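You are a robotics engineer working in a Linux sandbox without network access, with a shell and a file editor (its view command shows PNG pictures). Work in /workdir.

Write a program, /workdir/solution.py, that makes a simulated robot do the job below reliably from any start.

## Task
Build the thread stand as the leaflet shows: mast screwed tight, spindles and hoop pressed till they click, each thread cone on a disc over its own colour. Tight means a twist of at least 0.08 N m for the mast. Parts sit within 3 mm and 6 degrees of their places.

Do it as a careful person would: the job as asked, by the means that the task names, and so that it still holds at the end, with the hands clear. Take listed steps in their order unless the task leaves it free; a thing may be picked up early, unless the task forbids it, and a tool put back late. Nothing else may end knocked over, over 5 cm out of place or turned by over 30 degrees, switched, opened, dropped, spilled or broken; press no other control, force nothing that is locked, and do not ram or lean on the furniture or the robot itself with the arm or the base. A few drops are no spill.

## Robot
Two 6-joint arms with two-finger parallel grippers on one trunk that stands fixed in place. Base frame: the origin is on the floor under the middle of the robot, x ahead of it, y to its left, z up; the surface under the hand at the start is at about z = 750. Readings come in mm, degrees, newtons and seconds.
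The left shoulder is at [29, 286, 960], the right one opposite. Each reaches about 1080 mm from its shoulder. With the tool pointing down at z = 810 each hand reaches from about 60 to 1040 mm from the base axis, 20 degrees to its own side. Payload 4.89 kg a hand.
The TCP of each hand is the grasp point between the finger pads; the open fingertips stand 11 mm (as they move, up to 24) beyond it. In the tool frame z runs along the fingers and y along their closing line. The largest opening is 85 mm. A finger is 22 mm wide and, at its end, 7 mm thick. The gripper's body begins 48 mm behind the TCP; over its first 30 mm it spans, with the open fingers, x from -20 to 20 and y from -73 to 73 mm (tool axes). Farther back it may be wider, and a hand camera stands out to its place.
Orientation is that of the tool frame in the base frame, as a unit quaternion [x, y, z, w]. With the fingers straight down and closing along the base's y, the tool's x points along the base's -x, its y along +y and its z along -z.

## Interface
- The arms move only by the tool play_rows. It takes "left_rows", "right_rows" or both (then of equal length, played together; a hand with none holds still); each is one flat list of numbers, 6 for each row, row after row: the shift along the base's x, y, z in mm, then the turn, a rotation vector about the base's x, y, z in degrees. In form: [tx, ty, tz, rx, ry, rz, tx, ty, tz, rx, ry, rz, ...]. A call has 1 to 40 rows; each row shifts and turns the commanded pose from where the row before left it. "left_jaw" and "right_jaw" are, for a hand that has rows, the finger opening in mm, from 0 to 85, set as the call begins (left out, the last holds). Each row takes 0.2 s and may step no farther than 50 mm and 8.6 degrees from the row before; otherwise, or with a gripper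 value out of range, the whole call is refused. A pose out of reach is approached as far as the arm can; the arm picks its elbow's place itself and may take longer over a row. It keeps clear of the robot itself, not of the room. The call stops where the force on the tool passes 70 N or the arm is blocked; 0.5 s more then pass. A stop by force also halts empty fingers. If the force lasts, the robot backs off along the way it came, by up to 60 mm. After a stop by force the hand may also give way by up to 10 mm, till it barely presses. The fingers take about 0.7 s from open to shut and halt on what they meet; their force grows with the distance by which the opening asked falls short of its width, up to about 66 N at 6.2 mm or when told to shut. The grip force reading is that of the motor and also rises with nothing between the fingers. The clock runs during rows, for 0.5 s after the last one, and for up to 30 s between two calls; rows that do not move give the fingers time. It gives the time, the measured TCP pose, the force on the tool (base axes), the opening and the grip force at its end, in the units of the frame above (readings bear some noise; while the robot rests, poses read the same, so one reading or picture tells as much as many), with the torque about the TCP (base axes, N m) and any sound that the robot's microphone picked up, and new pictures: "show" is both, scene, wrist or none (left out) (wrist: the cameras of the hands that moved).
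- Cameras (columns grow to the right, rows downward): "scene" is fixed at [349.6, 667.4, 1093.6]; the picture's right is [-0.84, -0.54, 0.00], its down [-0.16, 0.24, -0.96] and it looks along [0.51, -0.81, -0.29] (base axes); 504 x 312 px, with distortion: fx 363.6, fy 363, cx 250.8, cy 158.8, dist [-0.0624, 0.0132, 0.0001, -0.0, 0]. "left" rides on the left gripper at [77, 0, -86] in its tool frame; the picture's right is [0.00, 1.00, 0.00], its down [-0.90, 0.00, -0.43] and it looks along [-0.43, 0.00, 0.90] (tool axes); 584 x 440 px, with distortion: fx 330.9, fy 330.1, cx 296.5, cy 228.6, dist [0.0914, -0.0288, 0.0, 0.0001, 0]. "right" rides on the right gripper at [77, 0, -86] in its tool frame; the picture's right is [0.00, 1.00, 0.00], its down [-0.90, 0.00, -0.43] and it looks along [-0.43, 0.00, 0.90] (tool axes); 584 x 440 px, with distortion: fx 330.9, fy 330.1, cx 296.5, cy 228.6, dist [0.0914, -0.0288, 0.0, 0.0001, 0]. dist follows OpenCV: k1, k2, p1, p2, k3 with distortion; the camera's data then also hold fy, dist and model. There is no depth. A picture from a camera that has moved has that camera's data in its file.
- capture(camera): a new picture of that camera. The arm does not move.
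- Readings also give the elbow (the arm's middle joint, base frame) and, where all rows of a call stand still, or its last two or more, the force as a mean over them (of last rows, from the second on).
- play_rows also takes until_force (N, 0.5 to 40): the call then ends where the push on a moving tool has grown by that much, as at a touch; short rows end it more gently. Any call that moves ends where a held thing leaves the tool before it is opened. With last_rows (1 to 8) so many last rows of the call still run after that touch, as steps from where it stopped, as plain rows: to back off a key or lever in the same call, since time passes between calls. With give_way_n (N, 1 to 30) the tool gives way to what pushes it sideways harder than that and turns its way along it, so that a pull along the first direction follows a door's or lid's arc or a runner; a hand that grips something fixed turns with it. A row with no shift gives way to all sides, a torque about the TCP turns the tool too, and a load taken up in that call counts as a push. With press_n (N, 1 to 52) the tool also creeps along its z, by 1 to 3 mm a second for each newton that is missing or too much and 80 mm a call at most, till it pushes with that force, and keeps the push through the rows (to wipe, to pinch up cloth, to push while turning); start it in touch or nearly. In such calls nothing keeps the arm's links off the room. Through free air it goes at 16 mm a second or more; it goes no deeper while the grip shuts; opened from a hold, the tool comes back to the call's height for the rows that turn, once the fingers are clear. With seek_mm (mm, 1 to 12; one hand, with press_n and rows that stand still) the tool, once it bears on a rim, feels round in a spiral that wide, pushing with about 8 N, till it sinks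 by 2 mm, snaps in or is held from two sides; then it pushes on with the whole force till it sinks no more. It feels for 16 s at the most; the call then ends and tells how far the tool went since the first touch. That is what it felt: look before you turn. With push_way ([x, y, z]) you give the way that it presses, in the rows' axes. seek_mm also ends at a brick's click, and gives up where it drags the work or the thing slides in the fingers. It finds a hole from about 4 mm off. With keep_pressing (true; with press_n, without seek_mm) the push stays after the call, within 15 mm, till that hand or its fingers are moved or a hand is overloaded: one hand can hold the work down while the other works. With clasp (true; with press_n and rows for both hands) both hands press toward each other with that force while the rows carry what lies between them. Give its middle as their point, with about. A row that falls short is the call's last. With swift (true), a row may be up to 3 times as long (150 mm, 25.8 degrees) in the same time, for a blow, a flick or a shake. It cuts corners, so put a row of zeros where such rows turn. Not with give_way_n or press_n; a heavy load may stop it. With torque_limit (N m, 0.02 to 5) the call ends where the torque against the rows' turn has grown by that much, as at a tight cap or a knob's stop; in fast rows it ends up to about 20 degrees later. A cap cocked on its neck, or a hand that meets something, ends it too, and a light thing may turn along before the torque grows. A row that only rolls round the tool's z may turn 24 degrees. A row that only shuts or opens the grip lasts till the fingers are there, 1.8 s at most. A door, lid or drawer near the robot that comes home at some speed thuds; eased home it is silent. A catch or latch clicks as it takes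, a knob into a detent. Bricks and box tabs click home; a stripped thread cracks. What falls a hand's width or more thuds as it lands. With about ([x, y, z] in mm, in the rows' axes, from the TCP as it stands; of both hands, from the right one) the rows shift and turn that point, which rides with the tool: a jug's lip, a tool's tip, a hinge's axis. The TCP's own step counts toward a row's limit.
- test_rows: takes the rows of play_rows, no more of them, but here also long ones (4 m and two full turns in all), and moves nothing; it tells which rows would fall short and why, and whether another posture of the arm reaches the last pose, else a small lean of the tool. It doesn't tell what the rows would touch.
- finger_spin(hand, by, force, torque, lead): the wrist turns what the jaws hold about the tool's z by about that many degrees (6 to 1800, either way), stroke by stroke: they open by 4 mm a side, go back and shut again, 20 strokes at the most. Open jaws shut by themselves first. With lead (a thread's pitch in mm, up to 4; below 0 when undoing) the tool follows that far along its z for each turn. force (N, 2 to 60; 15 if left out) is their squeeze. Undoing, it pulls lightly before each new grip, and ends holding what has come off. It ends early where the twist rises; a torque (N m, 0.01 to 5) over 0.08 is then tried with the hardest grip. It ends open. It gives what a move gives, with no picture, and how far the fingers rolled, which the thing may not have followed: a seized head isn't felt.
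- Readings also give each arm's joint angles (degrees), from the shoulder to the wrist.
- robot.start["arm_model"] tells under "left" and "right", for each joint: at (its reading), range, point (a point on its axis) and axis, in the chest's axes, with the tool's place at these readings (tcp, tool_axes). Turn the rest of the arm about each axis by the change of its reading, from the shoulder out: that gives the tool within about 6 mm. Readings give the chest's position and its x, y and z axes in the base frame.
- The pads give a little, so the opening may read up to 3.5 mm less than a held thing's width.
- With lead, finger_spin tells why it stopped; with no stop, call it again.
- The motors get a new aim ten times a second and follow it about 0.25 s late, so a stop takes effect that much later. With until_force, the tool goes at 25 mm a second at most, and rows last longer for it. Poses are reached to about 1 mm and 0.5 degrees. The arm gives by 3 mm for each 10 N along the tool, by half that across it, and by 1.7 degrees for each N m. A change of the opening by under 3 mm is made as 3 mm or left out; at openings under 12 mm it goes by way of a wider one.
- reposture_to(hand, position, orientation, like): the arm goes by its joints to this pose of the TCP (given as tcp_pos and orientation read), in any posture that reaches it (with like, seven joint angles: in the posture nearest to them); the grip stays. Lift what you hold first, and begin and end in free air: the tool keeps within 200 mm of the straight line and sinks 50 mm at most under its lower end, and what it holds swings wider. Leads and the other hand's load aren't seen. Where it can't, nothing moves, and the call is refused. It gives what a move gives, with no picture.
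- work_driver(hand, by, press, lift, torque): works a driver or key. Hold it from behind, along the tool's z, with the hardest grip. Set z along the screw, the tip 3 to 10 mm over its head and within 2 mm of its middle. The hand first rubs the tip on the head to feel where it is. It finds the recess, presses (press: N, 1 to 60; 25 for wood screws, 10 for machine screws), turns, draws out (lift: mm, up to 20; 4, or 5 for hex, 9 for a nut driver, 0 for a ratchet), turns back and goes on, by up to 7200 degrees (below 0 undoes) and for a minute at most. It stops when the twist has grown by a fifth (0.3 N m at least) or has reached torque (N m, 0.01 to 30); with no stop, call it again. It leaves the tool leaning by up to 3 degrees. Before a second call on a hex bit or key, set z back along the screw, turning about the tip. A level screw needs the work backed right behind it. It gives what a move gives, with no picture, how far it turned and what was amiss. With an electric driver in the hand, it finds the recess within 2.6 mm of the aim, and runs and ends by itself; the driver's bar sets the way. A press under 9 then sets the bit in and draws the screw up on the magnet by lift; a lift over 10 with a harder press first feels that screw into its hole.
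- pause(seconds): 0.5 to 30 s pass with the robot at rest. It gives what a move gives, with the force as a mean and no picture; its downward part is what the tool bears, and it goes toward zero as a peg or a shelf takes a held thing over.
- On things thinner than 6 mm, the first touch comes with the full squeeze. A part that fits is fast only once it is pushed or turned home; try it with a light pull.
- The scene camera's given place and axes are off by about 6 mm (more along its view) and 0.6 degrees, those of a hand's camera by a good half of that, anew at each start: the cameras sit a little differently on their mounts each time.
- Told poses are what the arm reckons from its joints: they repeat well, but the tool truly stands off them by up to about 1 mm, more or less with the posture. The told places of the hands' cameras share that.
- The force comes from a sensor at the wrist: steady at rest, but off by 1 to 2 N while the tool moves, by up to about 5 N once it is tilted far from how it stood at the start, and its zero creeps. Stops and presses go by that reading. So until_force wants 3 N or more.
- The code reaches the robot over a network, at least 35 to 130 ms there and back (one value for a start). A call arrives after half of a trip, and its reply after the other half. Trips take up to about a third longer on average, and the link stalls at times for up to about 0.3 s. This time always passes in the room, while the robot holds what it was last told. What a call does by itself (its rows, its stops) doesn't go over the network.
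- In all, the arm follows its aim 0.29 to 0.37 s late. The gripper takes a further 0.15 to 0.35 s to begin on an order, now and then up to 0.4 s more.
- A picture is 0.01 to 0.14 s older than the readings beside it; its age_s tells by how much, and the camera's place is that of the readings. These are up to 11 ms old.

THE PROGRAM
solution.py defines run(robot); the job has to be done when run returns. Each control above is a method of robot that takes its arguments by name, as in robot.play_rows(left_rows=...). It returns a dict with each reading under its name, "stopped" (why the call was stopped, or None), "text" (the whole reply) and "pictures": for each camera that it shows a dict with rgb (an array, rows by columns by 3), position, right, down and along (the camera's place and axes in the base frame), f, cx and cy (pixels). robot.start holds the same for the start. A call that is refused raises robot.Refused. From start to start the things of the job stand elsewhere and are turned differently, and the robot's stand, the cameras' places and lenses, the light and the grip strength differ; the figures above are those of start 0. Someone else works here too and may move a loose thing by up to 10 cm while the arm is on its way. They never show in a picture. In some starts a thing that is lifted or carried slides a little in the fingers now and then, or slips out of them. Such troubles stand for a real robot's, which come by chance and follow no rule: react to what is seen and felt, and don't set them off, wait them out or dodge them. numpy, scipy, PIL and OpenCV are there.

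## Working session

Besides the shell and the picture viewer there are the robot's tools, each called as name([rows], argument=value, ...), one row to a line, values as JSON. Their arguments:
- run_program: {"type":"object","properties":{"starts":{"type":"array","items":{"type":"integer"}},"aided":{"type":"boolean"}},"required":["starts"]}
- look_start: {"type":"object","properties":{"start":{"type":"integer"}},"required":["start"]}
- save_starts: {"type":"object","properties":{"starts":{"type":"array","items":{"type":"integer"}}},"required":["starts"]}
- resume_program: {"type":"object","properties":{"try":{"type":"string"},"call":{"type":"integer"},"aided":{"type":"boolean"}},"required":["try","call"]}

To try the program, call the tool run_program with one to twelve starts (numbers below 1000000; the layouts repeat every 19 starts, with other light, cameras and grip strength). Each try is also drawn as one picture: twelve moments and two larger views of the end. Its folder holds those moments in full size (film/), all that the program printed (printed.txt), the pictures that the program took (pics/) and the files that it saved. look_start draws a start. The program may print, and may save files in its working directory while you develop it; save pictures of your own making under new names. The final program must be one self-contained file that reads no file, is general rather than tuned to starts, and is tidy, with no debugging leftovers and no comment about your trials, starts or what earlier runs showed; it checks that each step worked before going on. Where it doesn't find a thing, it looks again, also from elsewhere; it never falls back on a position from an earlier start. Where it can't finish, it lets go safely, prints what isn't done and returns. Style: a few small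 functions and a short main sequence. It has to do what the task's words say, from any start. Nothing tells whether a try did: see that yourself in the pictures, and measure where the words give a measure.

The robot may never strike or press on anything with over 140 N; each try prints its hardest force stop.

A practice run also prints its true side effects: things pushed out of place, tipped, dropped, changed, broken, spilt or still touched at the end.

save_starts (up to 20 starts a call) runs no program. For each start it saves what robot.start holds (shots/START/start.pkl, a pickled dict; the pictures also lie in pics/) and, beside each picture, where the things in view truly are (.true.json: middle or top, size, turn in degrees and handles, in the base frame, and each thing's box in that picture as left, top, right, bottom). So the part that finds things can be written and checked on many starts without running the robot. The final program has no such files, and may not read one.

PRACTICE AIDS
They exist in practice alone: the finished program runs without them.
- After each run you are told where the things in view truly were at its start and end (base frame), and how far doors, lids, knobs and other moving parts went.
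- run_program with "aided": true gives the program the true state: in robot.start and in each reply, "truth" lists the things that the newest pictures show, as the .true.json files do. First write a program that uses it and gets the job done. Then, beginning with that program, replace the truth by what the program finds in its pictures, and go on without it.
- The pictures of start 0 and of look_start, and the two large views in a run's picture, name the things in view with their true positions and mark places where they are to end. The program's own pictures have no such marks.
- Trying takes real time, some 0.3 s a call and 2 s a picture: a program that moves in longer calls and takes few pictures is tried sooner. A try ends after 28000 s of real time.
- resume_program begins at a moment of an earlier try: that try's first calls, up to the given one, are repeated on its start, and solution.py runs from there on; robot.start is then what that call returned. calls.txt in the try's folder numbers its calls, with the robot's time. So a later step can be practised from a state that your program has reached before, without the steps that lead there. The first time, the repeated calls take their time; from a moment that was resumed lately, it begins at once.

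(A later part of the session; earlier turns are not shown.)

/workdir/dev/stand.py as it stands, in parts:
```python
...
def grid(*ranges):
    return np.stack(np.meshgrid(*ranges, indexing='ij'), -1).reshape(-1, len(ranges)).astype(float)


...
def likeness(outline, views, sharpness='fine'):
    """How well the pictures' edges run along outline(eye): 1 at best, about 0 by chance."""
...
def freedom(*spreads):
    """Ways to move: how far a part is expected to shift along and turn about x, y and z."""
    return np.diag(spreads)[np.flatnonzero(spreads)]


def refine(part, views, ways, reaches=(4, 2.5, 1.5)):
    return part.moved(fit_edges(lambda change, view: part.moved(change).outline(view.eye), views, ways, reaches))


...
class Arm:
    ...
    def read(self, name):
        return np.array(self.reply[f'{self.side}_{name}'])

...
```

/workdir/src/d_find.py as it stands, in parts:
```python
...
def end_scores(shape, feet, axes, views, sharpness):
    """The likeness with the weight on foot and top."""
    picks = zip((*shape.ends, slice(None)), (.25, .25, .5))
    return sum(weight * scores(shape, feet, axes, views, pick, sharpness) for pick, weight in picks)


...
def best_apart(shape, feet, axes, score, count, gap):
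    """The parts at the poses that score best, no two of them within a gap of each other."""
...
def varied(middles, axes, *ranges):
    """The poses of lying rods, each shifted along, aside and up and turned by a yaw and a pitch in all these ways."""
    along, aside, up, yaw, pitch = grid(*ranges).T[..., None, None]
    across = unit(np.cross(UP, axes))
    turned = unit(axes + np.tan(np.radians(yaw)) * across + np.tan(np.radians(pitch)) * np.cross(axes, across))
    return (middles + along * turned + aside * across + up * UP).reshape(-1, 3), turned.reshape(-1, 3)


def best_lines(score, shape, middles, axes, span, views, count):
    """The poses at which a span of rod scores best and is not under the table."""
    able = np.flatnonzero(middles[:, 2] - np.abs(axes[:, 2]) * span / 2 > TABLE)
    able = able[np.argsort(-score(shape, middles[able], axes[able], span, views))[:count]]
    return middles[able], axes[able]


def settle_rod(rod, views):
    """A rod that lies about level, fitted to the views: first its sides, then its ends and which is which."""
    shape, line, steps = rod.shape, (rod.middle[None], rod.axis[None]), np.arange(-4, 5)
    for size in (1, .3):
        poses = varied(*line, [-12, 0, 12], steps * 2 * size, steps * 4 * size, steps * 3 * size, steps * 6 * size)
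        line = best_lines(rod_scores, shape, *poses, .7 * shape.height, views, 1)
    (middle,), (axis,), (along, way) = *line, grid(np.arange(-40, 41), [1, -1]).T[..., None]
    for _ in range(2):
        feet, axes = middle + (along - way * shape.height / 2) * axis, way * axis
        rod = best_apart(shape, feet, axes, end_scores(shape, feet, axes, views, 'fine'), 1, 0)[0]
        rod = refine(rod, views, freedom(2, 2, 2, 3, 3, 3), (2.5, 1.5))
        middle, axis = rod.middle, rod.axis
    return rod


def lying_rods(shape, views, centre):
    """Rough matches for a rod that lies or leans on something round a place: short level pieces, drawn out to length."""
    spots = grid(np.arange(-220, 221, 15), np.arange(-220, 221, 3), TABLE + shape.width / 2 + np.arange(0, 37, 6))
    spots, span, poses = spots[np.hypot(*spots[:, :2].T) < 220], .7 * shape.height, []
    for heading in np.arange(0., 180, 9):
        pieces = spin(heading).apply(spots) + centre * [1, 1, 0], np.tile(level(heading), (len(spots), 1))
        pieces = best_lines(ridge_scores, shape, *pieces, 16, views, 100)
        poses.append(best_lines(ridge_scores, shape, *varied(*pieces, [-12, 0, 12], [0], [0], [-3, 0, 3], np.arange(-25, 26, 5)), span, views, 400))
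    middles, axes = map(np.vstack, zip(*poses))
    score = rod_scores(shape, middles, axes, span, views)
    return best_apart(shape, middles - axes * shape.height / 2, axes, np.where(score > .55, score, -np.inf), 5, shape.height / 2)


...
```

```bash
cd /workdir; cat src/f_job.py
```

```text
# ---------------------------------------------------------------- knowing where things are

CAMERA, SIGHT = np.array([77, 0, -86]), unit(np.array([-.43, 0, .9]))
COUNTS = {MAST: 1, SPINDLE: 6, DISC: 6, CONE: 6, HOOP: 1}


class Work:
    """The arms, the base, the parts mounted on it (in its axes) and the loose parts.

    bounds are the lowest and highest x and y of the job's things as first seen. blocked are tool poses
    that the hand could not get to, and missed are parts that it went for in vain.
    """

    def __init__(self, robot):
        self.arms = [Arm(robot, 'right'), Arm(robot, 'left')]
        self.busy, self.base, self.bounds = self.arms[0], None, None
        self.mounted, self.loose, self.blocked, self.missed = [], [], [], []

    def parts(self):
        return [part.carried(self.base.pose) for part in self.mounted] + self.loose

    def known(self):
        """What need not be found: the parts, and what twice turned out not to be there."""
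        return self.parts() + [part for part in self.missed if sum(overlap(part, other) for other in self.missed) > 1]

    def missing(self, shape):
        return COUNTS[shape] - sum(part.shape is shape for part in self.mounted + self.loose)

    def has_clicked(self):
        return any(arm.clicked for arm in self.arms)

    def other(self, arm):
        return self.arms[arm is self.arms[0]]

    def nearest_arm(self, place):
        return min(self.arms, key=lambda arm: np.linalg.norm(arm.shoulder - place))

    def cloud(self, without=None):
        """Points on the things that a hand has to keep clear of."""
        if self.base is None:
            return np.zeros((1, 3))
        sockets = [self.base.points(circle(socket + 27 * UP, 10, 8)[0]) for socket in SOCKETS]
        return np.vstack(sockets + [part.cloud() for part in [self.base] + self.parts() if part is not without])

    def park(self, arm):
        place = np.array([500, arm.shoulder[1], 1080])
        if np.linalg.norm(arm.pose[0] - place) > 10:
            arm.travel((place, pointing(0)), self.cloud())

    def go(self, arm, pose, jaw=None):
        """Takes a hand to a pose. The other gets out of its way, unless it holds something out."""
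        other = self.other(arm)
        if not other.load:
            self.park(other)
        self.busy = arm
        arm.travel(pose, np.vstack([self.cloud(), other.cloud()]), jaw)

    def view(self, arm, target, heading, pitch, distance):
        """A picture of a place from a heading, pitch degrees off the vertical, from that distance or where there is room."""
        tools = pointing(np.full(10, heading), pitch - 25.5)
        places = target - tools.apply(CAMERA + np.outer(distance + 20 * np.arange(10), SIGHT))
        places = np.array([arm.within_reach(pose)[0] for pose in zip(places, tools)])
        nearest = np.argmax(np.minimum(arm.room(places, tools, 85, self.cloud(), arm.load), 30))
        return self.look_from(arm, (places[nearest], tools[nearest]))

    def look_from(self, arm, pose):
        self.go(arm, arm.within_reach(pose), None if arm.load else 85)
        return arm.look()

    def views(self, arm, centre):
        target = np.array([centre[0] + 30, centre[1], 790])
        return [self.view(arm, target, *way) for way in ((-45, 35, 370), (0, 18, 390), (45, 35, 370))]


def check_base(work, arm, view, base):
    """Fits the base anew in a picture, near where it is thought to be; False if it is not there."""
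    for part in [part.carried(base.pose) for part in work.mounted] + ([arm.held] if arm.load else []):
        view.hide(part.cloud())
    base = refine(Part(BASE, [*base.foot[:2], TABLE], base.rotation), [view], freedom(3, 3, 0, 0, 0, 1), (6, 4, 2.5, 1.5))
    if is_seen(base, [view], BASE.match):
        work.base = base
    return work.base is base


def seek_base(work, arm):
    """Looks for the base from one place after another; it keeps the turn that its colours give it."""
    last = work.base or Part(BASE, [780, 0, TABLE])
    for shift, heading in (((0, 0), 0), ((0, 120), 30), ((0, -120), -30), ((130, 0), 0), ((-130, 0), 0)):
        view = work.view(arm, last.foot + [*shift, 0], heading, 28, 440)
        if check_base(work, arm, view, find_base(view, last.rotation)):
            if arm.colours is not None:
                work.base = max((work.base.turned(angle) for angle in range(0, 360, 60)),
                                key=lambda base: (tint(patch_colours(base, [view])) * tint(arm.colours)).sum())
            return
    raise Trouble('the base is nowhere to be seen')


def measure_base(work, arm, is_near):
    """Calibrates the arm's camera on the base: from all round or, when it is near, by rolling the hand above it."""
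    seek_base(work, arm)
    if is_near:
        poses = [(work.base.foot + height * UP, pointing(way * heading)) for height, way in ((260, 1), (150, -1)) for heading in (-120, 0, 120)]
        views = [work.look_from(arm, pose) for pose in poses]
    else:
        views = [work.view(arm, work.base.foot + 10 * level(heading), heading, pitch, distance)
                 for heading, pitch, distance in ((-90, 25.5, 350), (-20, 45, 400), (20, 10, 330), (90, 25.5, 350))]
    base, mount = calibrate(work.base, arm.mount, views, .1 if is_near else 1)
    if not all(is_seen(base, [view], BASE.match) for view in views):
        raise Trouble('the base cannot be measured')
    work.base, arm.mount, arm.colours = base, mount, patch_colours(base, views)


def find_lying(work, arm, shape, views, centre):
    """Takes a close look from all sides at whatever may be a missing rod that lies round a place."""
    for rod in lying_rods(shape, views, centre) if work.missing(shape) else []:
        if work.missing(shape) and not any(overlap(rod, part) for part in work.known()):
            close = [work.view(arm, rod.middle, heading, pitch, 270) for heading, pitch in ((-70, 30), (0, 45), (0, 8), (70, 30))]
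            work.loose += borne_out([settle_rod(rod, close)], close, work.known())


def search(work, shapes, place):
    """Looks at a place, and then at others ever farther off, till all loose parts of these shapes are known."""
    others = work.base.foot + grid([-100, 120], [-440, -220, 0, 220, 440], [0])
    for centre in [place, *sorted(others, key=lambda other: np.linalg.norm(other - place))]:
        if not any(map(work.missing, shapes)):
            return
        arm = work.nearest_arm(centre)
        views = work.views(arm, centre)
        for shape in filter(work.missing, shapes):
            sockets = [Part(SPINDLE, work.base.points(socket)) for socket in SOCKETS if shape is SPINDLE]
            work.loose += find_parts(shape, views, centre, work.missing(shape), work.known() + sockets, arm.colours)
        for shape in set(shapes) & set(RODS):
            find_lying(work, arm, shape, views, centre)
    work.missed = []


def survey(work):
    """Finds the parts on both sides of the base."""
    search(work, [DISC, CONE], work.base.foot + [-60, 235, 0])
    search(work, [MAST, SPINDLE, HOOP], work.base.foot + [-60, -225, 0])
    work.bounds = work.cloud()[:, :2].min(0), work.cloud()[:, :2].max(0)


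# ---------------------------------------------------------------- choosing grasps

def tool_for(part, held, angle=0):
    """The tool pose that brings a held part to where part is, turned about its axis by an angle."""
    tool = part.rotation * spin(angle) * held.rotation.inv()
    return part.foot - tool.apply(held.foot), tool


def overhang(work, places, tools, opening):
    """How far the low parts of the hand stand out beyond the job's things, where there may be others."""
    x, y, z = np.moveaxis(places[..., None] + tools.as_matrix() @ lattice(hand_boxes(opening)).T, 1, 0)
    low, high = work.bounds
    beyond = np.max([x - high[0] - 25, y - high[1] + 10, low[1] - y + 10, 0 * x], 0)
    return np.minimum(beyond, np.maximum(TABLE + 140 - z, 0) * 2).max(1)


def awkwardness(work, arm, poses, opening, cloud, rise):
    """For each pose a cost that is infinite if it, or the way up from it, is out of reach or has no room."""
    places, tools = poses
    cost = np.abs(heading_of(tools)) / 60 + lean(-tools.apply(UP)) / 8 + overhang(work, places, tools, opening) / 2
    for place, tool in work.blocked:
        apart = np.min([(tools * (tool * spin(flip)).inv()).magnitude() for flip in (0, 180)], 0)
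        cost += 40 * np.exp(-(apart / .6) ** 2) * (np.linalg.norm(places - place, axis=1) < 50)
    able = arm.reaches(places, tools) & arm.reaches(places + rise * UP, tools)
    if able.any():
        room = arm.room(places[able], tools[able], opening, cloud)
        cost[able] += np.where(room > 1, 2 * np.maximum(12 - room, 0), np.inf)
    return np.where(able, cost, np.inf)


def best_grasp(work, arm, part, grip, tilt, cloud):
    """The cost of the best grasp at a height on a part, with the fingers so tilted to its axis, and the part in that grasp."""
    shape = part.shape
    tools = swing(part.axis) * pointing(np.degrees(np.arctan2(*part.axis[1::-1])) + np.arange(0, 360, 15), tilt)
    fingers, tip = tools.apply(UP), fingertip(shape.width)
    places = part.foot + grip * part.axis - (tip - min(12, grip - 1)) * fingers
    tips = grid([-11, 11], [-shape.width / 2 - 9, shape.width / 2 + 9], [tip])
    sunk = part.cloud()[:, 2].min() + 1 - places[:, 2] - (tools.as_matrix()[:, 2] @ tips.T).min(1)
    shallow = np.maximum(sunk, 0) / np.maximum(-fingers[:, 2], .1)
    places -= shallow[:, None] * fingers
    cost = np.where(shallow < min(12, grip - 1) - 1, shallow, np.inf)
    cost += awkwardness(work, arm, (places, tools), shape.width + PLAY, cloud, 50)
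    best = np.argmin(cost)
    return cost[best], part.carried(inverse((places[best], tools[best])))


def best_placing(work, arm, held, goal, cloud, opening=None):
    """The cost of the best way to bring a held part to a goal, and the tool's pose for it."""
    places, tools = tool_for(goal, held, np.arange(0., 360, held.shape.period))
    opening = held.shape.width + PLAY if opening is None else opening
    cost = awkwardness(work, arm, (places, tools), opening, cloud, held.shape.entry + 25)
    best = np.argmin(cost)
    return cost[best], (places[best], tools[best])


def resting(work, seat):
    return seat.raised(seat.shape.rest).carried(work.base.pose)


def held_out(work, arm, held):
    """Where an arm holds a part out for the other to take it by its top, so that both hands lean alike."""
    axis = turn([arm.sign * (180 - lean(held.axis)) / 2, 0, 0]).apply(UP)
    return Part(held.shape, [work.base.foot[0] - 60, 0, 1020] - axis * held.shape.height / 2, swing(axis))


def plan(work, part, seat):
    """The arm and the grasp that suit best to take a part, and whether it is then handed over; or None."""
    shape, cloud, best = part.shape, work.cloud(without=part), (np.inf, None)
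    grasps = [(tilt / 2, shape.grip, tilt) for tilt in (0, 8, 16, 25, 35, 45)]
    grasps += [(10 + 3 * k + abs(tilt - 90) / 5, waist, tilt) for k, waist in enumerate(shape.waists) for tilt in (90, 75, 105, 118)
               if lean(part.axis) > 25]
    for (cost, grip, tilt), way, arm in itertools.product(sorted(grasps), (1, -1), work.arms):
        by_side = tilt > 45
        cost += 10 * (arm is not work.nearest_arm(part.foot))
        if cost < best[0]:
            grasping, held = best_grasp(work, arm, part, grip, way * tilt, cloud)
            cost += grasping
        if cost < best[0]:
            cost += best_placing(work, arm, held, held_out(work, arm, held) if by_side else resting(work, seat), cloud)[0]
            best = min(best, (cost, (arm, held, by_side)), key=lambda option: option[0])
    return best[1]


# ---------------------------------------------------------------- taking and placing

def recheck(part, view, radius):
    """The part as a close picture shows it, within a radius of where it was."""
    feet = part.foot + np.pad(spots_round(np.zeros(2), radius, 1), ((0, 0), (0, 1)))
    score = scores(part.shape, feet, np.tile(part.axis, (len(feet), 1)), [view]) - .01 * np.linalg.norm(feet - part.foot, axis=1)
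    seen = refine(Part(part.shape, feet[np.argmax(score)], part.rotation, part.colour), [view], freedom(2, 2, 0, 0, 0, 0), (2.5, 1.5))
    if not is_seen(seen, [view]):
        raise Trouble(f'the {part.shape.name} is not where it was')
    return seen


def take(work, arm, part, held):
    """Grips a loose part as planned and lifts it."""
    work.go(arm, backed(tool_for(part, held), 70), part.shape.width + PLAY)
    work.loose.remove(part)
    work.missed.append(Part(part.shape, *part.pose))
    part = recheck(part, arm.look(), 9)
    pose = tool_for(part, held)
    arm.follow([backed(pose, 62), pose], 4.5, until_force=5)
    if np.linalg.norm(arm.pose[0] - pose[0]) > (9 if lean(part.axis) > 70 else 3):
        work.blocked.append(pose)
        work.missed.pop()
        raise Trouble(f'the hand met something on its way to the {part.shape.name}')
    arm.grip(recheck(part, arm.look(), 3).carried(inverse(arm.pose)))
    work.missed.pop()
    arm.move(raised(arm.pose, 44), step=20)


def has_slid(arm, view):
    return fit_load(arm.load, [view.riding()])[1] > .12


def measure_load(work, arm):
    """Finds out how the load sits in the fingers, from pictures against several backgrounds."""
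    views = []
    for height in (50, 80, 110):
        work.go(arm, arm.within_reach(raised(arm.origin, height)))
        views.append(arm.look().riding())
    arm.load = fit_load(arm.load, views)[0]


def hand_over(work, giver):
    """Passes a part that is held by its side to the other hand, which takes it by its top."""
    taker, shape = work.other(giver), giver.load.shape
    work.go(giver, best_placing(work, giver, giver.load, held_out(work, giver, giver.load), work.cloud())[1])
    cost, held = best_grasp(work, taker, giver.held, shape.grip, 0, np.vstack([work.cloud(), giver.cloud()]))
    work.go(taker, backed(tool_for(giver.held, held), 110), shape.width + PLAY)
    if cost == np.inf or taker.feel(tool_for(giver.held, held)):
        raise Trouble(f'the {shape.name} cannot be handed over')
    taker.grip(held)
    giver.let_go(110)
    measure_load(work, taker)
    return taker


def fetch(work, seat):
    """Takes up a part for a seat, first one that lies on the base, then one that stands near; gives the arm that holds it."""
    for arm in work.arms:
        arm.clicked = False
    parts = [part for part in work.loose if part.shape is seat.shape and part.colour == seat.colour]
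    for part in sorted(parts, key=lambda part: (np.linalg.norm(part.middle - work.base.middle) > 130, part.foot[0] + 20 * lean(part.axis))):
        choice = plan(work, part, seat)
        if choice:
            arm, held, by_side = choice
            take(work, arm, part, held)
            if by_side:
                return hand_over(work, arm)
            if has_slid(arm, arm.look()):
                measure_load(work, arm)
            return arm
    raise Trouble(f'there is no {seat.shape.name} to be had')


def hover(work, arm, seat, is_measured):
    """Brings the load just over its seat, checks load and base, and gives the tool pose at which it will rest."""
    shape = seat.shape
    cost, pose = best_placing(work, arm, arm.load, resting(work, seat), work.cloud())
    if cost == np.inf:
        raise Trouble(f'there is no room to put the {shape.name} on')
    work.go(arm, raised(pose, shape.entry - shape.rest + 20))
    view, expected = arm.look(), resting(work, seat)
    if not is_measured and has_slid(arm, view):
        raise Trouble(f'the {shape.name} has slid in the fingers')
    if not check_base(work, arm, view, work.base):
        seek_base(work, arm)
        raise Trouble('the base has moved')
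    return tool_for(resting(work, seat), expected.carried(inverse(pose)))


def thread_bites(arm):
    """Gives the mast a part of a turn and tries it with a light pull."""
    about = (arm.held.foot - arm.pose[0]).tolist()
    arm.play([[0, 0, -1, 0, 0, 0]] + [[0, 0, -.03, 0, 0, -8]] * 15 + [[0] * 6] * 2, about=about)
    return arm.feel(raised(arm.pose, 7), step=1.5, force=9)


def is_caught(arm):
    """Whether the load's foot is held from both sides, as in a hole."""
    side, forces = arm.pose[1].apply([0, 1, 0]), []
    for shift in (3 * side + UP, -6 * side, 3 * side - UP):
        arm.play([np.r_[shift, 0, 0, 0], *np.zeros((2, 6))])
        forces.append(arm.read('ft_force') @ side)
    return forces[1] - forces[0] > 4


def lower(arm, rest):
    """Lowers the load from just over its seat till it rests there; True if it is on."""
    shape, unloaded = arm.load.shape, arm.read('ft_force')
    above = shape.entry - shape.rest
    arm.move(raised(rest, above + 7), raised(rest, above + 6))
    for _ in range(3):
        touched = arm.feel(raised(rest, -6), step=3 if above < 20 else 4.5)
        height = arm.pose[0][2] - rest[0][2]
        arm.relax(unloaded)
        if not 12 < height < above - 10:
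            break
        rest = np.r_[arm.pose[0][:2], rest[0][2]], rest[1]
    if shape is MAST:
        return touched and height < 6 and thread_bites(arm)
    if shape in (SPINDLE, HOOP) and touched:
        arm.press(.45 * float(arm.read('finger_force')))
        return arm.clicked or (is_caught(arm) if shape is SPINDLE else arm.pose[0][2] - rest[0][2] < 5)
    return height < 12 and (touched or shape is DISC)


def put_on(work, arm, seat):
    """Sets the load on its seat and lets go. Where that fails it tries a little to each side, then measures the load.

    What slips out right over its seat counts as mounted until that is checked.
    """
    for attempt, (radius, count) in enumerate([(1.5, 4), (1.5, 4), (3, 8), (2, 6)]):
        try:
            if attempt:
                measure_load(work, arm)
            rest = hover(work, arm, seat, attempt > 0)
            unloaded = arm.read('ft_force')
            if any(lower(arm, (rest[0] + shift, rest[1])) for shift in [0, *circle(0, radius, count)[0]]):
                arm.relax(unloaded)
                work.mounted.append(seat)
                return arm.let_go()
            arm.move(raised(rest, seat.shape.entry - seat.shape.rest + 20))
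        except Trouble as trouble:
            if not arm.load:
                if seat not in work.mounted and np.hypot(*(arm.pose[0] - resting(work, seat).foot)[:2]) < 20:
                    work.mounted.append(seat)
                raise
            print(f'Trouble: {trouble}.')
    raise Trouble(f'the {seat.shape.name} does not go on')


def press_home(work, arm, seat):
    """Presses on a part's top with shut fingers, unless it has clicked, till it does; False if it is not there."""
    if work.has_clicked():
        return True
    pusher = Part(DISC, (fingertip(0) + seat.shape.height) * UP, pointing(0).inv())
    pose = best_placing(work, arm, pusher, resting(work, seat).raised(4), work.cloud(), 0)[1]
    work.go(arm, raised(pose, 20), 0)
    for force in (30, 41, 52, 52):
        if not arm.feel(raised(pose, -seat.shape.rest - 8), step=3):
            return False
        arm.press(force, rock=1.5)
        arm.move(raised(pose, 30 if arm.clicked else 3))
        if arm.clicked:
            return True
    raise Trouble(f'the {seat.shape.name} does not click')


def screw_tight(work, arm, seat):
    """Takes the mast from straight above and turns it till it is tight; False if it is not there."""
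    pose = resting(work, seat).foot + 160 * UP, pointing(0)
    work.go(arm, raised(pose, 70), MAST.width + PLAY)
    if arm.feel(pose):
        raise Trouble('the hand met something on its way to the mast')
    arm.jaw(MAST.width - 8)
    if arm.opening < MAST.width - 5:
        return False
    for _ in range(6):
        arm.reply = arm.call('finger_spin', hand=arm.side, by=1800, force=20, torque=.13, lead=1.25)
        if 'torque' in (arm.reply['stopped'] or ''):
            arm.let_go()
            return True
    raise Trouble('the mast does not get tight')


def is_on(work, arm, seat):
    """Whether a picture from here, or else pictures from all round, show the part on its seat."""
    def shows(views):
        return is_seen(refine(seat.carried(work.base.pose), views, freedom(1, 1, 1, 1, 1, 0)), views)

    return shows([arm.look()]) or shows(work.views(arm, work.base.foot - [30, 0, 0]))


def mount(work, seat):
    """Brings a part to its seat, unless it is there already, and makes sure of it."""
    if seat not in work.mounted:
        put_on(work, fetch(work, seat), seat)
    make_sure = {MAST: screw_tight, SPINDLE: press_home, HOOP: press_home}.get(seat.shape, is_on)
    if not make_sure(work, work.busy, seat):
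        work.mounted.remove(seat)
        raise Trouble(f'the {seat.shape.name} is not on its seat')


def draw_base_near(work):
    """Slides the base toward the robot, by its boss or its mast, till both hands can work on it from straight above."""
    height, width = (188, MAST.width) if work.mounted else (41, BASE.width)
    for _ in range(3):
        base, arm = work.base, work.nearest_arm(work.base.foot)
        way = max(base.foot[0] - x - np.sqrt(800 ** 2 - (base.foot[1] - y) ** 2) for x, y, _ in (arm.shoulder for arm in work.arms))
        if way < 12:
            return
        heading = -60 * arm.sign
        poses = [(base.foot + (height + tilt / 5) * UP - tilt / 4 * level(heading), pointing(heading, tilt)) for tilt in range(0, 25, 4)]
        pose = next((pose for pose in poses if arm.reaches(*raised(pose, 20))), poses[-1])
        work.go(arm, backed(pose, 70), width + PLAY)
        if check_base(work, arm, arm.look(), base) and not arm.feel(pose):
            arm.jaw(width - 8)
            arm.move((pose[0] - [way, 0, 0], pose[1]), step=12)
            work.base = base.moved(np.r_[-way, 0, 0, 0, 0, 0])
        arm.let_go()
        seek_base(work, arm)


# ---------------------------------------------------------------- the job

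def seats(work):
    """The seats in the base's axes, in the leaflet's order. The hoop's spokes point at red and every second patch."""
    red = int(np.argmax(tint(work.arms[0].colours) @ [1, -1, -1]))
    tipped = {part.colour: lean(part.axis) for part in work.loose}
    ring = [Part(shape, socket + height * UP) for shape, height in ((SPINDLE, 16), (DISC, 31)) for socket in SOCKETS]
    cones = [Part(CONE, SOCKETS[k] + 41 * UP, colour=k) for k in sorted(range(6), key=lambda k: tipped.get(k, 180))]
    return [Part(MAST, 28 * UP), *ring, *cones, Part(HOOP, 198 * UP, spin(60. * red))]


def free_hands(work):
    """Sets down what a hand holds where it was taken, and draws the hands back."""
    for arm in sorted(work.arms, key=lambda arm: bool(arm.load)):
        if arm.load:
            work.go(arm, raised(arm.origin, 50))
            arm.feel(raised(arm.origin, -2))
        if arm.load or arm is work.busy:
            arm.let_go()


def take_stock(work, seat):
    """After a mishap: finds the base and, if the seat is still empty, the loose parts of its shape anew."""
    place = work.busy.pose[0] * [1, 1, 0] + TABLE * UP
    seek_base(work, work.nearest_arm(work.base.foot))
    if seat not in work.mounted:
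        work.loose = [part for part in work.loose if part.shape is not seat.shape or np.linalg.norm(part.foot - place) > 150]
        search(work, [seat.shape], place)
        draw_base_near(work)


def withdraw(work):
    free_hands(work)
    for arm in work.arms:
        work.park(arm)


def insist(work, step, *args):
    """Does a step; where it goes wrong, clears up and does it again. False if it never works."""
    for attempt in range(8):
        try:
            if attempt:
                free_hands(work)
            if attempt and step is mount:
                take_stock(work, *args)
            step(work, *args)
            return True
        except Trouble as trouble:
            print(f'Trouble: {trouble}.')
    return False


def prepare(work):
    """Calibrates the cameras, finds everything and brings the base within easy reach."""
    right, left = work.arms
    steps = [(measure_base, right, False), (measure_base, left, False), (survey,), (draw_base_near,),
             (measure_base, left, True), (measure_base, right, True)]
    return all(insist(work, *step) for step in steps)


def run(robot):
    work = Work(robot)
    if prepare(work):
        left = list(itertools.dropwhile(lambda seat: insist(work, mount, seat), seats(work)))
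        print(f'Not mounted: {", ".join(seat.shape.name for seat in left)}.' if left else 'The stand is built.')
    else:
        print('Nothing is mounted: the base could not be made ready.')
    insist(work, withdraw)
```

```bash
cd /workdir; ls dev keep keep/* | head -80; cat dev/harness.py; cat dev/tv.py; cat dev/r7.py; cat dev/r5.py; cat dev/conf.json; nproc; free -g
```

```text
dev:
__pycache__
arm0.py
build.sh
conf.json
e1.py
e2.py
e3.py
e4.py
e5.py
e6.py
fit0.py
harness.py
keep
lg
m1.py
m2.py
m3.py
m4.py
m5.py
m6.py
m7.py
m8.py
m9.py
mock.py
p1.py
py
r1.py
r2.py
r3.py
r4.py
r5.py
r6.py
r7.py
sheet.py
stand.py
stub.py
t1.py
t2.py
t3.py
tr
tv.py
v
vt.py

keep:
021_start76
021_start78
021_start80
021_start82
021_start84
021_start86
021_start88
021_start90
021_start92
021_start94

keep/021_start76:
pics

keep/021_start78:
pics

keep/021_start80:
pics

keep/021_start82:
pics

keep/021_start84:
pics

keep/021_start86:
pics

keep/021_start88:
pics

keep/021_start90:
pics
"""dev only: runs stand.py with a log of calls and of what the functions found"""
import sys, time, traceback, pickle, json, numpy as np
import stand as S
np.set_printoptions(precision=1,suppress=True,linewidth=200,floatmode='fixed')
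LOG=open('log.txt','w'); STATE={'truth':[],'n':0,'t':0}
def say(*a): print(*a,file=LOG,flush=True)
def P(p):
    if p is None: return 'None'
    e=''
    T=[t for t in STATE['truth'] if p.shape.name in t['name'].split()[-1]]
    if T:
        c=p.middle if p.shape is not S.BASE else p.foot+[0,0,18]
        d=min((c-t['centre'] for t in T),key=np.linalg.norm); e=' err%s'%d
    return '%s%s%s l%.0f h%.0f%s'%(p.shape.name,'' if p.colour is None else p.colour,p.foot,S.lean(p.axis),S.heading_of(p.rotation*S.pointing(0)),e)
def sections(p,vs): return [round(float(S.scores(p.shape,p.foot[None],p.axis[None],vs,k,'fine')[0]),2) for k in p.shape.ends]+([round(float(S.ridge_scores(p.shape,[p.middle],[p.axis],.7*p.shape.height,vs)[0]),2)] if p.shape in S.RODS else [])
CONF=json.load(open('/workdir/dev/conf.json'))
class Bot:
    def play_rows(s,**kw):
        """dev only: lets the load fall on purpose in the middle of a carry"""
        h='left' if 'left_rows' in kw else 'right'; arm=[a for a in STATE['work'].arms if a.side==h][0]; rows=kw[h+'_rows']; play=s.__getattr__('play_rows')
        if arm.load and sys._getframe(5).f_code.co_name=='travel' and sys._getframe(7).f_code.co_name=='hover' and len(rows)>36:
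            name=arm.load.shape.name; s.count[name]=s.count.get(name,0)+1
            if s.count[name] in s.drops.get(name,()):
                k=int(s.rng.integers(1,len(rows)//6-1)); say('INJECT',name,k,len(rows)//6)
                play(**{h+'_rows':rows[:6*k]}); play(**{h+'_rows':rows[6*k:6*k+6]+[0.]*12,h+'_jaw':arm.load.shape.width+10})
                r=play(**{h+'_rows':[0.]*30,h+'_jaw':max(arm.load.shape.width-10,0)}); return {**r,'stopped':'the held thing left the tool'}
        return play(**kw)
    def __init__(s,r):
        s.rng=np.random.default_rng(int(sum(r.start['right_tcp_pos'])*10+sum(r.start['chest position'])*100)+CONF.get('seed',0)); s.count={}
        s.drops={k:[int(x) for x in s.rng.choice(np.arange(1,v[1]+1),v[0],replace=False)] for k,v in CONF.get('drop',{}).items()}; s.r=r; s.start=r.start; s.Refused=r.Refused; STATE['truth']=r.start.get('truth',[]); STATE['last']=r.start
    def __getattr__(s,name):
        def call(**kw):
            r=out=getattr(s.r,name)(**kw); STATE['n']+=1
            if name=='capture': r={**STATE['last'],**r,'text':''}
            STATE['t']=r['clock']; STATE['last']=r
            if r.get('truth'): STATE['truth']=r['truth']
            h=kw.get('hand') or kw.get('camera') or ('left' if 'left_rows' in kw else 'right')
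            if h=='scene': return r
            opts={k.split('_',1)[1] if k.startswith(h) else k:(len(v)//6 if k.endswith('rows') else round(v,1) if isinstance(v,float) else v) for k,v in kw.items() if k not in('hand','camera','about','push_way')}
            lines=[l[:260] for l in r['text'].split('\n') if l and not l.startswith(('left_','right_','chest','clock','truth','pictures','left joints','right joints')) and 'joints allow' not in l and 'stops so far' not in l]
            R=S.Rot.from_quat(r[h+'_orientation'])
            if name!='capture': say('  #%d t%.0f %s %s'%(STATE['n'],r['clock'],h[0],name[:4]),' '.join('%s=%s'%x for x in opts.items()),np.array(r[h+'_tcp_pos']),'h%.0f l%.0f'%(S.heading_of(R),S.lean(-R.apply(S.UP))),'F',np.array(r[h+'_ft_force']),'Mz',r[h+'_moment'][2],'w',r[h+'_grip_width'],r[h+'_finger_force'],lines or '')
            if name=='capture':
                say('  #%d picture'%STATE['n']); json.dump({'tcp':r[h+'_tcp_pos'],'q':r[h+'_orientation'],'w':r[h+'_grip_width'],'truth':r.get('truth',[]),'mount':[a.mount.tolist() for a in STATE['work'].arms if a.side==h][0]},open('c%03d.json'%STATE['n'],'w'))
            return out
        return call
def spy(name,show):
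    f=getattr(S,name,None)
    if f is None: return
    def g(*a,**k):
        t=time.process_time(); out=f(*a,**k); t=time.process_time()-t
        try: say(name,show(out,*a),'(%.1fs)'%t if t>.5 else '')
        except Exception as e: say(name,'?',repr(e))
        return out
    setattr(S,name,g)
def run(robot,main=None):
    W=S.Work.__init__
    def init(s,r): W(s,r); STATE['work']=s
    S.Work.__init__=init
    L=lambda p,vs:' m%.2f'%S.likeness(p.outline,vs)
    spy('calibrate',lambda o,b,m,vs,d:P(o[0])+' '+str(np.round(o[1],2).tolist())+''.join(L(o[0],[v]) for v in vs))
    spy('find_parts',lambda o,sh,vs,c,n,*a:'%s %d/%d\n     '%(sh.name,len(o),n)+'\n     '.join(P(p)+L(p,vs)+(str(sections(p,vs)) if sh.height>100 else '') for p in o))
    spy('lying_rods',lambda o,sh,vs,c:' | '.join(P(p) for p in o))
    spy('settle_rod',lambda o,r,vs:P(o)+L(o,vs)+str(sections(o,vs))+' axis%s'%np.round(o.axis,2).tolist())
    spy('plan',lambda o,w,p,g:P(p)+' -> '+('None' if o is None else o[0].side+' held '+str(o[1].foot)+' t%.0f'%(180-S.lean(o[1].axis))+' side'*o[2]))
    spy('recheck',lambda o,p,v,r:P(o)+' d%s'%(o.foot-p.foot)[:2]+L(o,[v]))
    spy('fit_load',lambda o,l,vs:'n%d gain %.2f d%s sw%.1f '%(len(vs),o[1],o[0].foot-l.foot,(o[0].rotation*l.rotation.inv()).as_rotvec(degrees=True)[1])+str(sections(o[0],vs))+' '+P(o[0].carried(vs[-1].pose)))
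    spy('check_base',lambda o,w,a,v,b:str(o)+' '+P(w.base)+L(w.base,[v]))
    spy('hover',lambda o,*a:'rest %s'%o[0])
    spy('thread_bites',lambda o,*a:o)
    spy('is_caught',lambda o,*a:o)
    seats=S.seats; S.seats=lambda w:[x for x in seats(w) if x.shape.name in CONF.get('shapes',[x.shape.name])]
    spy('lower',lambda o,*a:o)
    spy('is_on',lambda o,*a:o)
    seen=S.is_seen
    def is_seen(p,vs,*a):
        o=seen(p,vs,*a); who=sys._getframe(1).f_code.co_name; up=sys._getframe(2).f_code.co_name
        if who=='shows' or (not o and who in('recheck','check_base','<genexpr>') and up!='detect'): say('is_seen',o,P(p),L(p,vs),sections(p,vs))
        return o
    S.is_seen=is_seen
    def loud(*a):
        say('PRINT',*a); print('t%.0f'%STATE['t'],*a)
    S.print=loud
    t=time.time()
    try: (main or globals().get(CONF.get('main','')) or S.run)(Bot(robot))
    except Exception: say(traceback.format_exc()); print(traceback.format_exc()[-300:])
    say('END real %.0f cpu %.0f sim %.0f'%(time.time()-t,time.process_time(),STATE['t']))

def dataset(robot):
    """drops rods on purpose round the base and takes pictures of them"""
    work=S.Work(robot); rng=robot.rng; S.prepare(work); seats=S.seats(work); notes=[]
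    def drop(seat):
        arm=S.fetch(work,seat); pose=S.best_placing(work,arm,arm.load,S.resting(work,seat),work.cloud())[1]
        t=rng.uniform(.25,.95); a=arm.pose; b=S.raised(pose,seat.shape.entry-seat.shape.rest+20); p=a[0]*(1-t)+b[0]*t; p[2]=max(a[0][2],b[0][2])+rng.uniform(0,25)
        if np.hypot(*(p-work.base.foot)[:2])<60 and work.mounted: p[2]+=100
        work.go(arm,(p,a[1])); w=arm.load.shape.width; arm.load=None
        arm.play([[*(S.unit(b[0]-a[0])*[15,15,0]),0,0,0]]*3,w+14); arm.move(S.raised(arm.pose,90)); return p
    def record(kind,centre):
        arm=work.nearest_arm(centre); n=STATE['n']; work.views(arm,centre); notes.append({'kind':kind,'centre':list(map(float,centre)),'from':n,'to':STATE['n'],'base':[*map(float,work.base.foot),float(S.heading_of(work.base.rotation*S.pointing(0)))]})
    def close(kind,m):
        arm=work.nearest_arm(m); n=STATE['n']
        for h,p in ((-70,30),(0,45),(0,8),(70,30)): work.view(arm,m,h,p,270)
        notes.append({'kind':kind,'centre':list(map(float,m)),'from':n,'to':STATE['n']})
    with_mast=rng.uniform()<.6
    if with_mast: S.insist(work,S.mount,seats[0])
    else:
        p=drop(seats[0]); record('mast',p*[1,1,0]+[0,0,750])
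        for r in S.lying_rods(S.MAST,work.views(work.busy,p*[1,1,0]+[0,0,750]),p*[1,1,0]+[0,0,750])[:1]: close('mastclose',r.middle)
    for k in rng.choice(6,3,replace=False):
        try: p=drop(seats[1+k]); record('far',p*[1,1,0]+[0,0,750])
        except S.Trouble as e: say('PRINT',e); S.free_hands(work)
    record('far',work.base.foot+[-60,-110,0]); record('far',work.base.foot+[-100,0,0])
    for t in [t for t in STATE['truth'] if t['name']=='spindle' and t['tilt']>20]: close('close',np.array(t['centre'])+rng.normal(0,5,3))
    json.dump(notes,open('notes.json','w'))
import sys; sys.path.insert(0,'/workdir/dev')
import json, glob, time, os, numpy as np, cv2
import stand as S
from stand import *
np.set_printoptions(precision=2,suppress=True,linewidth=170)
def pic(path):
    d=json.load(open(path+'.json')); d['rgb']=cv2.imread(path+'.png')[:,:,::-1].copy()
    for k in ('position','right','down','along'): d[k]=np.array(d[k])
    return d
def cap(run,n,mount=None):
    """the view of capture call n of a run"""
    run=glob.glob('/workdir/runs/'+run+'*')[0] if not run.startswith('/') else run
    cs=sorted(glob.glob(run+'/c[0-9]*.json'),key=lambda f:int(os.path.basename(f)[1:-5])); ps=sorted([p for p in glob.glob(run.replace('/runs/','/keep/')+'/pics/*.png') if not os.path.basename(p).startswith('000')],key=lambda f:int(os.path.basename(f).split('_')[0]))
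    f=run+'/c%03d.json'%n; c=json.load(open(f)); d=pic(ps[cs.index(f)][:-4]); pose=(np.array(c['tcp']),Rot.from_quat(c['q']))
    v=View(d,pose,min(max(c['w'],0),85),np.array(c['mount']) if mount is None else mount); v.pose=pose; v.truth=c['truth']; v.w=c['w']
    return v
def draw(v,parts=(),sc=2,box=None,mask=False,crop=None):
    im=np.clip(v.image*1.25,0,255)
    if mask: im[v.free<.5]=im[v.free<.5]*.7+[70,0,0]
    im=cv2.resize(im.astype(np.uint8),None,fx=sc,fy=sc,interpolation=cv2.INTER_CUBIC); U=[]
    for p in parts:
        P,T,s=p.outline(v.eye) if hasattr(p,'outline') else p
        uv=(v.project(P[s])+.5)*sc-.5; U.append(uv)
        for q in uv:
            if np.abs(q).max()<1e4: cv2.circle(im,(int(round(q[0]*8)),int(round(q[1]*8))),8,(0,255,255),-1,cv2.LINE_AA,3)
    if crop: x0,y0,x1,y1=[int(c*sc) for c in crop]; return im[y0:y1,x0:x1]
    if box and U:
        uv=np.vstack(U); lo=np.maximum(uv.min(0)-box,0).astype(int); hi=np.maximum(uv.max(0)+box,lo+2).astype(int); im=im[lo[1]:hi[1],lo[0]:hi[0]]
    return im
def tile(ims,cols=None):
    cols=cols or len(ims); h=max(i.shape[0] for i in ims); w=max(i.shape[1] for i in ims)
    ims=[cv2.copyMakeBorder(i,0,h-i.shape[0],0,w-i.shape[1],0) if i.size else np.zeros((h,w,3),np.uint8) for i in ims]
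    while len(ims)%cols: ims.append(np.zeros_like(ims[0]))
    return np.vstack([np.hstack(ims[i:i+cols]) for i in range(0,len(ims),cols)])
def save(im,n='a'): cv2.imwrite('/workdir/tmp/%s.png'%n,np.ascontiguousarray(im[:,:,::-1]))
"""close-up fits on the dataset"""
from r5 import *
import pickle
o=[]; NN=list(notes()); C=[x for x in NN if x[1]['kind']=='close']
f='/workdir/tmp/cands%s.pkl'%sys.argv[1]; cache=pickle.load(open(f,'rb')) if os.path.exists(f) else {}
for run,n in C[int(sys.argv[1])::2]:
    far=[m for r,m in NN if r==run and m['kind']=='far']; b=far[-1]['base']
    known=[] if any(r==run and m['kind']=='mast' for r,m in NN) else [Part(MAST,[b[0],b[1],778])]
    V=[cap(run,k).without(known) for k in n['N']]; t=min(true_rods(V),key=lambda t:np.linalg.norm(np.subtract(t['centre'],n['centre']))); c=np.array(t['centre'])
    key=run,n['N'][0]
    if key not in cache:
        cache[key]=None
        for m in sorted(far[-3:],key=lambda m:np.linalg.norm(np.subtract(m['centre'],c))):
            R=[p for p in lying_rods(SPINDLE,[cap(run,k).without(known) for k in m['N']],np.array(m['centre'])) if np.linalg.norm(p.middle-c)<38]
            if R: cache[key]=R[0].foot,R[0].axis; break
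    if cache[key] is None: print(run[9:],c,'no candidate'); continue
    r=Part(SPINDLE,cache[key][0],swing(cache[key][1])); p=settle_rod(r,V); 
    q=refine(Part(SPINDLE,p.foot+102*p.axis,swing(-p.axis)),V,freedom(2,2,2,3,3,3),(2.5,1.5))
    print(run[9:],c.astype(int),'e',(p.middle-c).round(1),'l%.0f/%d m%.2f'%(lean(p.axis),t['tilt'],likeness(p.outline,V)),sections(p,V),'flip m%.2f'%likeness(q.outline,V),sections(q,V)[:2],flush=True)
    v=V[2]; u=np.clip(v.project(c).astype(int),[80,70],[500,370]); o.append(draw(v,[p],1.5,crop=(u[0]-80,u[1]-70,u[0]+80,u[1]+70)))
pickle.dump(cache,open(f,'wb')); save(tile(o,6),'b'+sys.argv[1])
"""scores the lying-rod finder on the dataset"""
from tv import *
from harness import sections
def notes(pat='021*'):
    for f in sorted(glob.glob('/workdir/runs/%s/notes.json'%pat)):
        run=f.split('/')[-2]
        for n in json.load(open(f)):
            n['N']=[k for k in range(n['from']+1,n['to']+1) if os.path.exists('/workdir/runs/%s/c%03d.json'%(run,k))]; yield run,n
def true_rods(V):
    T={}
    for v in V:
        for t in v.truth:
            if t['name']=='spindle': T[tuple(t['centre'])]=t
    return list(T.values())
if __name__=='__main__':
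  for run,n in [x for x in notes() if x[1]['kind']==sys.argv[1]][int(sys.argv[2])::2]:
    V=[cap(run,k) for k in n['N']]; c=np.array(n['centre']); T=true_rods(V); out=''
    if n['kind']=='far':
        R=lying_rods(SPINDLE,V,c); sc=[rod_scores(SPINDLE,p.middle[None],p.axis[None],71,V)[0] for p in R]; hit=set()
        for t in T:
            if t['tilt']>20 and np.hypot(*(t['centre']-c)[:2])<210:
                k=[i for i,p in enumerate(R) if np.linalg.norm(p.middle-t['centre'])<38]; hit|=set(k)
                out+=' [d%d %s]'%(np.hypot(*(t['centre']-c)[:2]),'#%d %.2f e%d'%(k[0],sc[k[0]],np.linalg.norm(R[k[0]].middle-t['centre'])) if k else 'MISS %s'%t['centre'])
        out+=' other'+''.join(' %.2f'%s for i,s in enumerate(sc) if i not in hit)
    print(run[9:],n['N'][0],out,flush=True)
{"main":"dataset"}
2
               total        used        free      shared  buff/cache   available
Mem:               3           0           3           0           0           3
Swap:              0           0           0
```

```bash
cd /workdir; cat dev/py dev/build.sh; ls tmp | head -40; sh dev/build.sh; (time dev/py dev/r7.py 0 > tmp/o0.txt 2>&1) 2>&1 | grep real & dev/py dev/r7.py 1 > tmp/o1.txt 2>&1; wait; cat tmp/o0.txt tmp/o1.txt
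```

```text
#!/bin/sh
export OMP_NUM_THREADS=1
PYTHONPATH=$PYTHONPATH:/workdir/dev exec python3 "$@"
cd /workdir/src && cat $(ls [a-z]_*.py) > /workdir/dev/stand.py
1
2
3
a.png
a21.png
a26.png
all_left_0.png
all_left_1.png
all_right_0.png
all_right_1.png
all_scene_0.png
all_scene_1.png
b.png
b0.png
b1.png
cands0.pkl
cands1.pkl
e4_017_start58.pkl
e4_017_start67.pkl
m0_-1_0
m1.txt
m10_-1_0
m2_-1_0
m2_9_0
m3_-1_0
m7_-1_0
m7_3_0
m8_-1_0
m8_3_0
mounts.pkl
o0.txt
o1
o1.txt
o2
p1.txt
r_cone.pkl
s0.png
t.py
t2.py
t30.txt
real	0m12.972s
76 [747 -48 771] e [-15.8  11.0   0.2] l94/93 m0.44 [0.1, 0.02, 0.51] flip m0.25 [-0.28, 0.03]
78 [ 656 -170  768] e [ 1.0  0.9 -0.3] l90/90 m0.47 [0.26, -0.03, 0.43] flip m0.24 [-0.39, 0.14]
78 [683   1 768] e [-0.1  0.3  2.2] l101/98 m0.40 [0.06, 0.24, 0.54] flip m0.23 [-0.14, -0.12]
84 [602 -46 777] e [-0.3  1.7  0.9] l82/84 m0.45 [0.17, -0.04, 0.55] flip m0.32 [-0.3, 0.18]
84 [ 518 -136  757] e [-1.5  1.4  2.2] l90/93 m0.42 [0.24, -0.04, 0.45] flip m0.26 [-0.25, 0.01]
86 [ 831 -139  762] e [ 0.5 -1.6 -0.8] l90/90 m0.49 [0.2, 0.32, 0.34] flip m0.22 [-0.17, -0.24]
88 [682 -77 766] e [ 0.6 -0.8  0.3] l79/80 m0.51 [0.36, -0.03, 0.48] flip m0.30 [-0.3, 0.16]
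88 [581 -90 757] e [-0.0 -1.1 -0.0] l93/93 m0.55 [0.37, -0.05, 0.65] flip m0.30 [-0.34, 0.12]
90 [ 787 -236  762] e [ 3.7 -3.7 -7.3] l75/90 m0.33 [-0.05, 0.33, 0.31] flip m0.25 [-0.11, 0.08]
92 [735 -88 768] e [-0.5 -0.3  0.0] l99/98 m0.42 [0.16, 0.02, 0.41] flip m0.30 [-0.09, 0.01]
92 [781  69 770] e [1.0 0.7 0.1] l95/95 m0.43 [0.19, -0.07, 0.54] flip m0.29 [-0.19, 0.03]
76 [732 -37 771] e [5.8 1.0 4.2] l93/93 m0.28 [-0.08, -0.01, 0.53] flip m0.21 [-0.18, -0.02]
78 [ 582 -212  761] e [ 1.7 -0.9  0.7] l87/87 m0.46 [0.25, 0.1, 0.31] flip m0.21 [-0.22, -0.2]
82 [746 -38 768] e [  1.3 -16.3  12.1] l105/98 m0.25 [0.02, 0.15, 0.33] flip m0.14 [-0.28, 0.21]
84 [ 640 -122  775] e [-0.6  1.1  1.4] l61/64 m0.48 [0.34, 0.04, 0.61] flip m0.28 [-0.12, 0.18]
86 [770 -93 768] e [ 0.4 -4.9 -1.9] l101/98 m0.43 [-0.06, 0.25, 0.47] flip m0.23 [-0.26, -0.42]
86 [686 101 765] e [ 4.3 11.5 -5.2] l71/103 m0.28 [0.04, -0.03, 0.41] flip m0.16 [-0.25, 0.09]
88 [652 -20 778] e [ 0.2 -1.7  0.7] l83/83 m0.54 [0.32, 0.08, 0.63] flip m0.31 [-0.19, 0.05]
90 [715 -43 771] e [ 2.1  1.2 -1.0] l94/93 m0.44 [0.17, -0.17, 0.46] flip m0.30 [-0.32, 0.06]
90 [ 775 -314  765] e [ 1.7 -2.9 -2.0] l96/93 m0.41 [0.02, 0.26, 0.43] flip m0.22 [-0.19, -0.26]
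92 [1022.0  -32.0  757.0] no candidate
```

```bash
cd /workdir; python3 - <<'E'
import re
s=open('src/d_find.py').read()
a=s.index('def settle_rod'); b=s.index('def lying_rods')
s=s[:a]+'''def settle_rod(rod, views):
    """A rod that lies about level, fitted to the views from several pitches: first its sides, then its ends."""
    shape, steps, rods = rod.shape, np.arange(-4, 5), []
    along, way = grid(np.arange(-40, 41), [1, -1]).T[..., None]
    for pitch in range(-24, 25, 8):
        line = rod.middle[None], rod.axis[None]
        for ranges in (([-24, -12, 0, 12, 24], 2 * steps, 4 * steps, 3 * steps, [pitch]), ([-8, 0, 8], .6 * steps, steps, steps, steps)):
            line = best_lines(rod_scores, shape, *varied(*line, *ranges), .7 * shape.height, views, 1)
        (middle,), (axis,) = line
        for _ in range(2):
            feet, axes = middle + (along - way * shape.height / 2) * axis, way * axis
            fit = best_apart(shape, feet, axes, end_scores(shape, feet, axes, views, 'fine'), 1, 0)[0]
            fit = refine(fit, views, freedom(2, 2, 2, 3, 3, 3), (2.5, 1.5))
            middle, axis = fit.middle, fit.axis
        rods.append(fit)
    return max(rods, key=lambda rod: likeness(rod.outline, views))


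'''+s[b:]
open('src/d_find.py','w').write(s)
E
sh dev/build.sh; (time dev/py dev/r7.py 0 > tmp/o0.txt 2>&1) 2>&1 | grep real & dev/py dev/r7.py 1 > tmp/o1.txt 2>&1; wait; cat tmp/o0.txt tmp/o1.txt
```

```text
real	0m50.181s
76 [747 -48 771] e [-15.7  10.9   0.3] l93/93 m0.44 [0.1, 0.02, 0.5] flip m0.26 [-0.27, 0.02]
78 [ 656 -170  768] e [ 1.2  0.9 -0.3] l90/90 m0.47 [0.26, -0.05, 0.44] flip m0.26 [-0.36, 0.13]
78 [683   1 768] e [-0.0  0.4 -0.3] l99/98 m0.49 [0.21, 0.24, 0.57] flip m0.26 [-0.16, -0.13]
84 [602 -46 777] e [-0.3  1.3  2.2] l85/84 m0.47 [0.19, -0.03, 0.58] flip m0.32 [-0.31, 0.2]
84 [ 518 -136  757] e [-1.0  1.6  0.6] l93/93 m0.46 [0.26, -0.02, 0.44] flip m0.28 [-0.26, 0.12]
86 [ 831 -139  762] e [ 0.5 -1.5 -0.5] l91/90 m0.50 [0.21, 0.31, 0.34] flip m0.22 [-0.16, -0.28]
88 [682 -77 766] e [ 0.5 -0.7  0.4] l79/80 m0.51 [0.36, -0.03, 0.48] flip m0.30 [-0.29, 0.15]
88 [581 -90 757] e [-0.1 -1.2  0.2] l93/93 m0.56 [0.39, -0.04, 0.65] flip m0.30 [-0.33, 0.12]
90 [ 787 -236  762] e [1.0 0.7 0.0] l91/90 m0.45 [0.18, 0.23, 0.28] flip m0.20 [-0.14, -0.27]
92 [735 -88 768] e [-0.4 -0.5 -0.1] l101/98 m0.40 [0.12, -0.01, 0.42] flip m0.29 [-0.06, -0.06]
92 [781  69 770] e [1.5 0.7 0.1] l95/95 m0.43 [0.18, -0.06, 0.54] flip m0.29 [-0.2, 0.03]
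76 [732 -37 771] e [5.9 1.0 4.1] l93/93 m0.28 [-0.09, -0.02, 0.52] flip m0.21 [-0.18, -0.02]
78 [ 582 -212  761] e [ 1.6 -0.9  0.9] l87/87 m0.46 [0.25, 0.1, 0.31] flip m0.21 [-0.22, -0.21]
82 [746 -38 768] e [-0.2 -1.2 -0.0] l93/98 m0.36 [0.12, 0.17, 0.43] flip m0.18 [-0.15, -0.32]
84 [ 640 -122  775] e [-0.5  1.2  0.9] l62/64 m0.49 [0.34, 0.09, 0.62] flip m0.28 [-0.11, 0.17]
86 [770 -93 768] e [ 0.4 -4.9 -1.9] l101/98 m0.43 [-0.06, 0.26, 0.47] flip m0.23 [-0.26, -0.42]
86 [686 101 765] e [1.4 1.8 0.6] l101/103 m0.36 [0.14, 0.18, 0.42] flip m0.23 [-0.15, -0.03]
88 [652 -20 778] e [ 0.2 -1.7  0.7] l83/83 m0.54 [0.32, 0.08, 0.63] flip m0.31 [-0.19, 0.05]
90 [715 -43 771] e [ 2.1  1.2 -1.0] l94/93 m0.44 [0.16, -0.19, 0.46] flip m0.30 [-0.32, 0.06]
90 [ 775 -314  765] e [ 1.7 -2.9 -2.0] l96/93 m0.41 [0.02, 0.26, 0.43] flip m0.22 [-0.19, -0.26]
92 [1022.0  -32.0  757.0] no candidate
```

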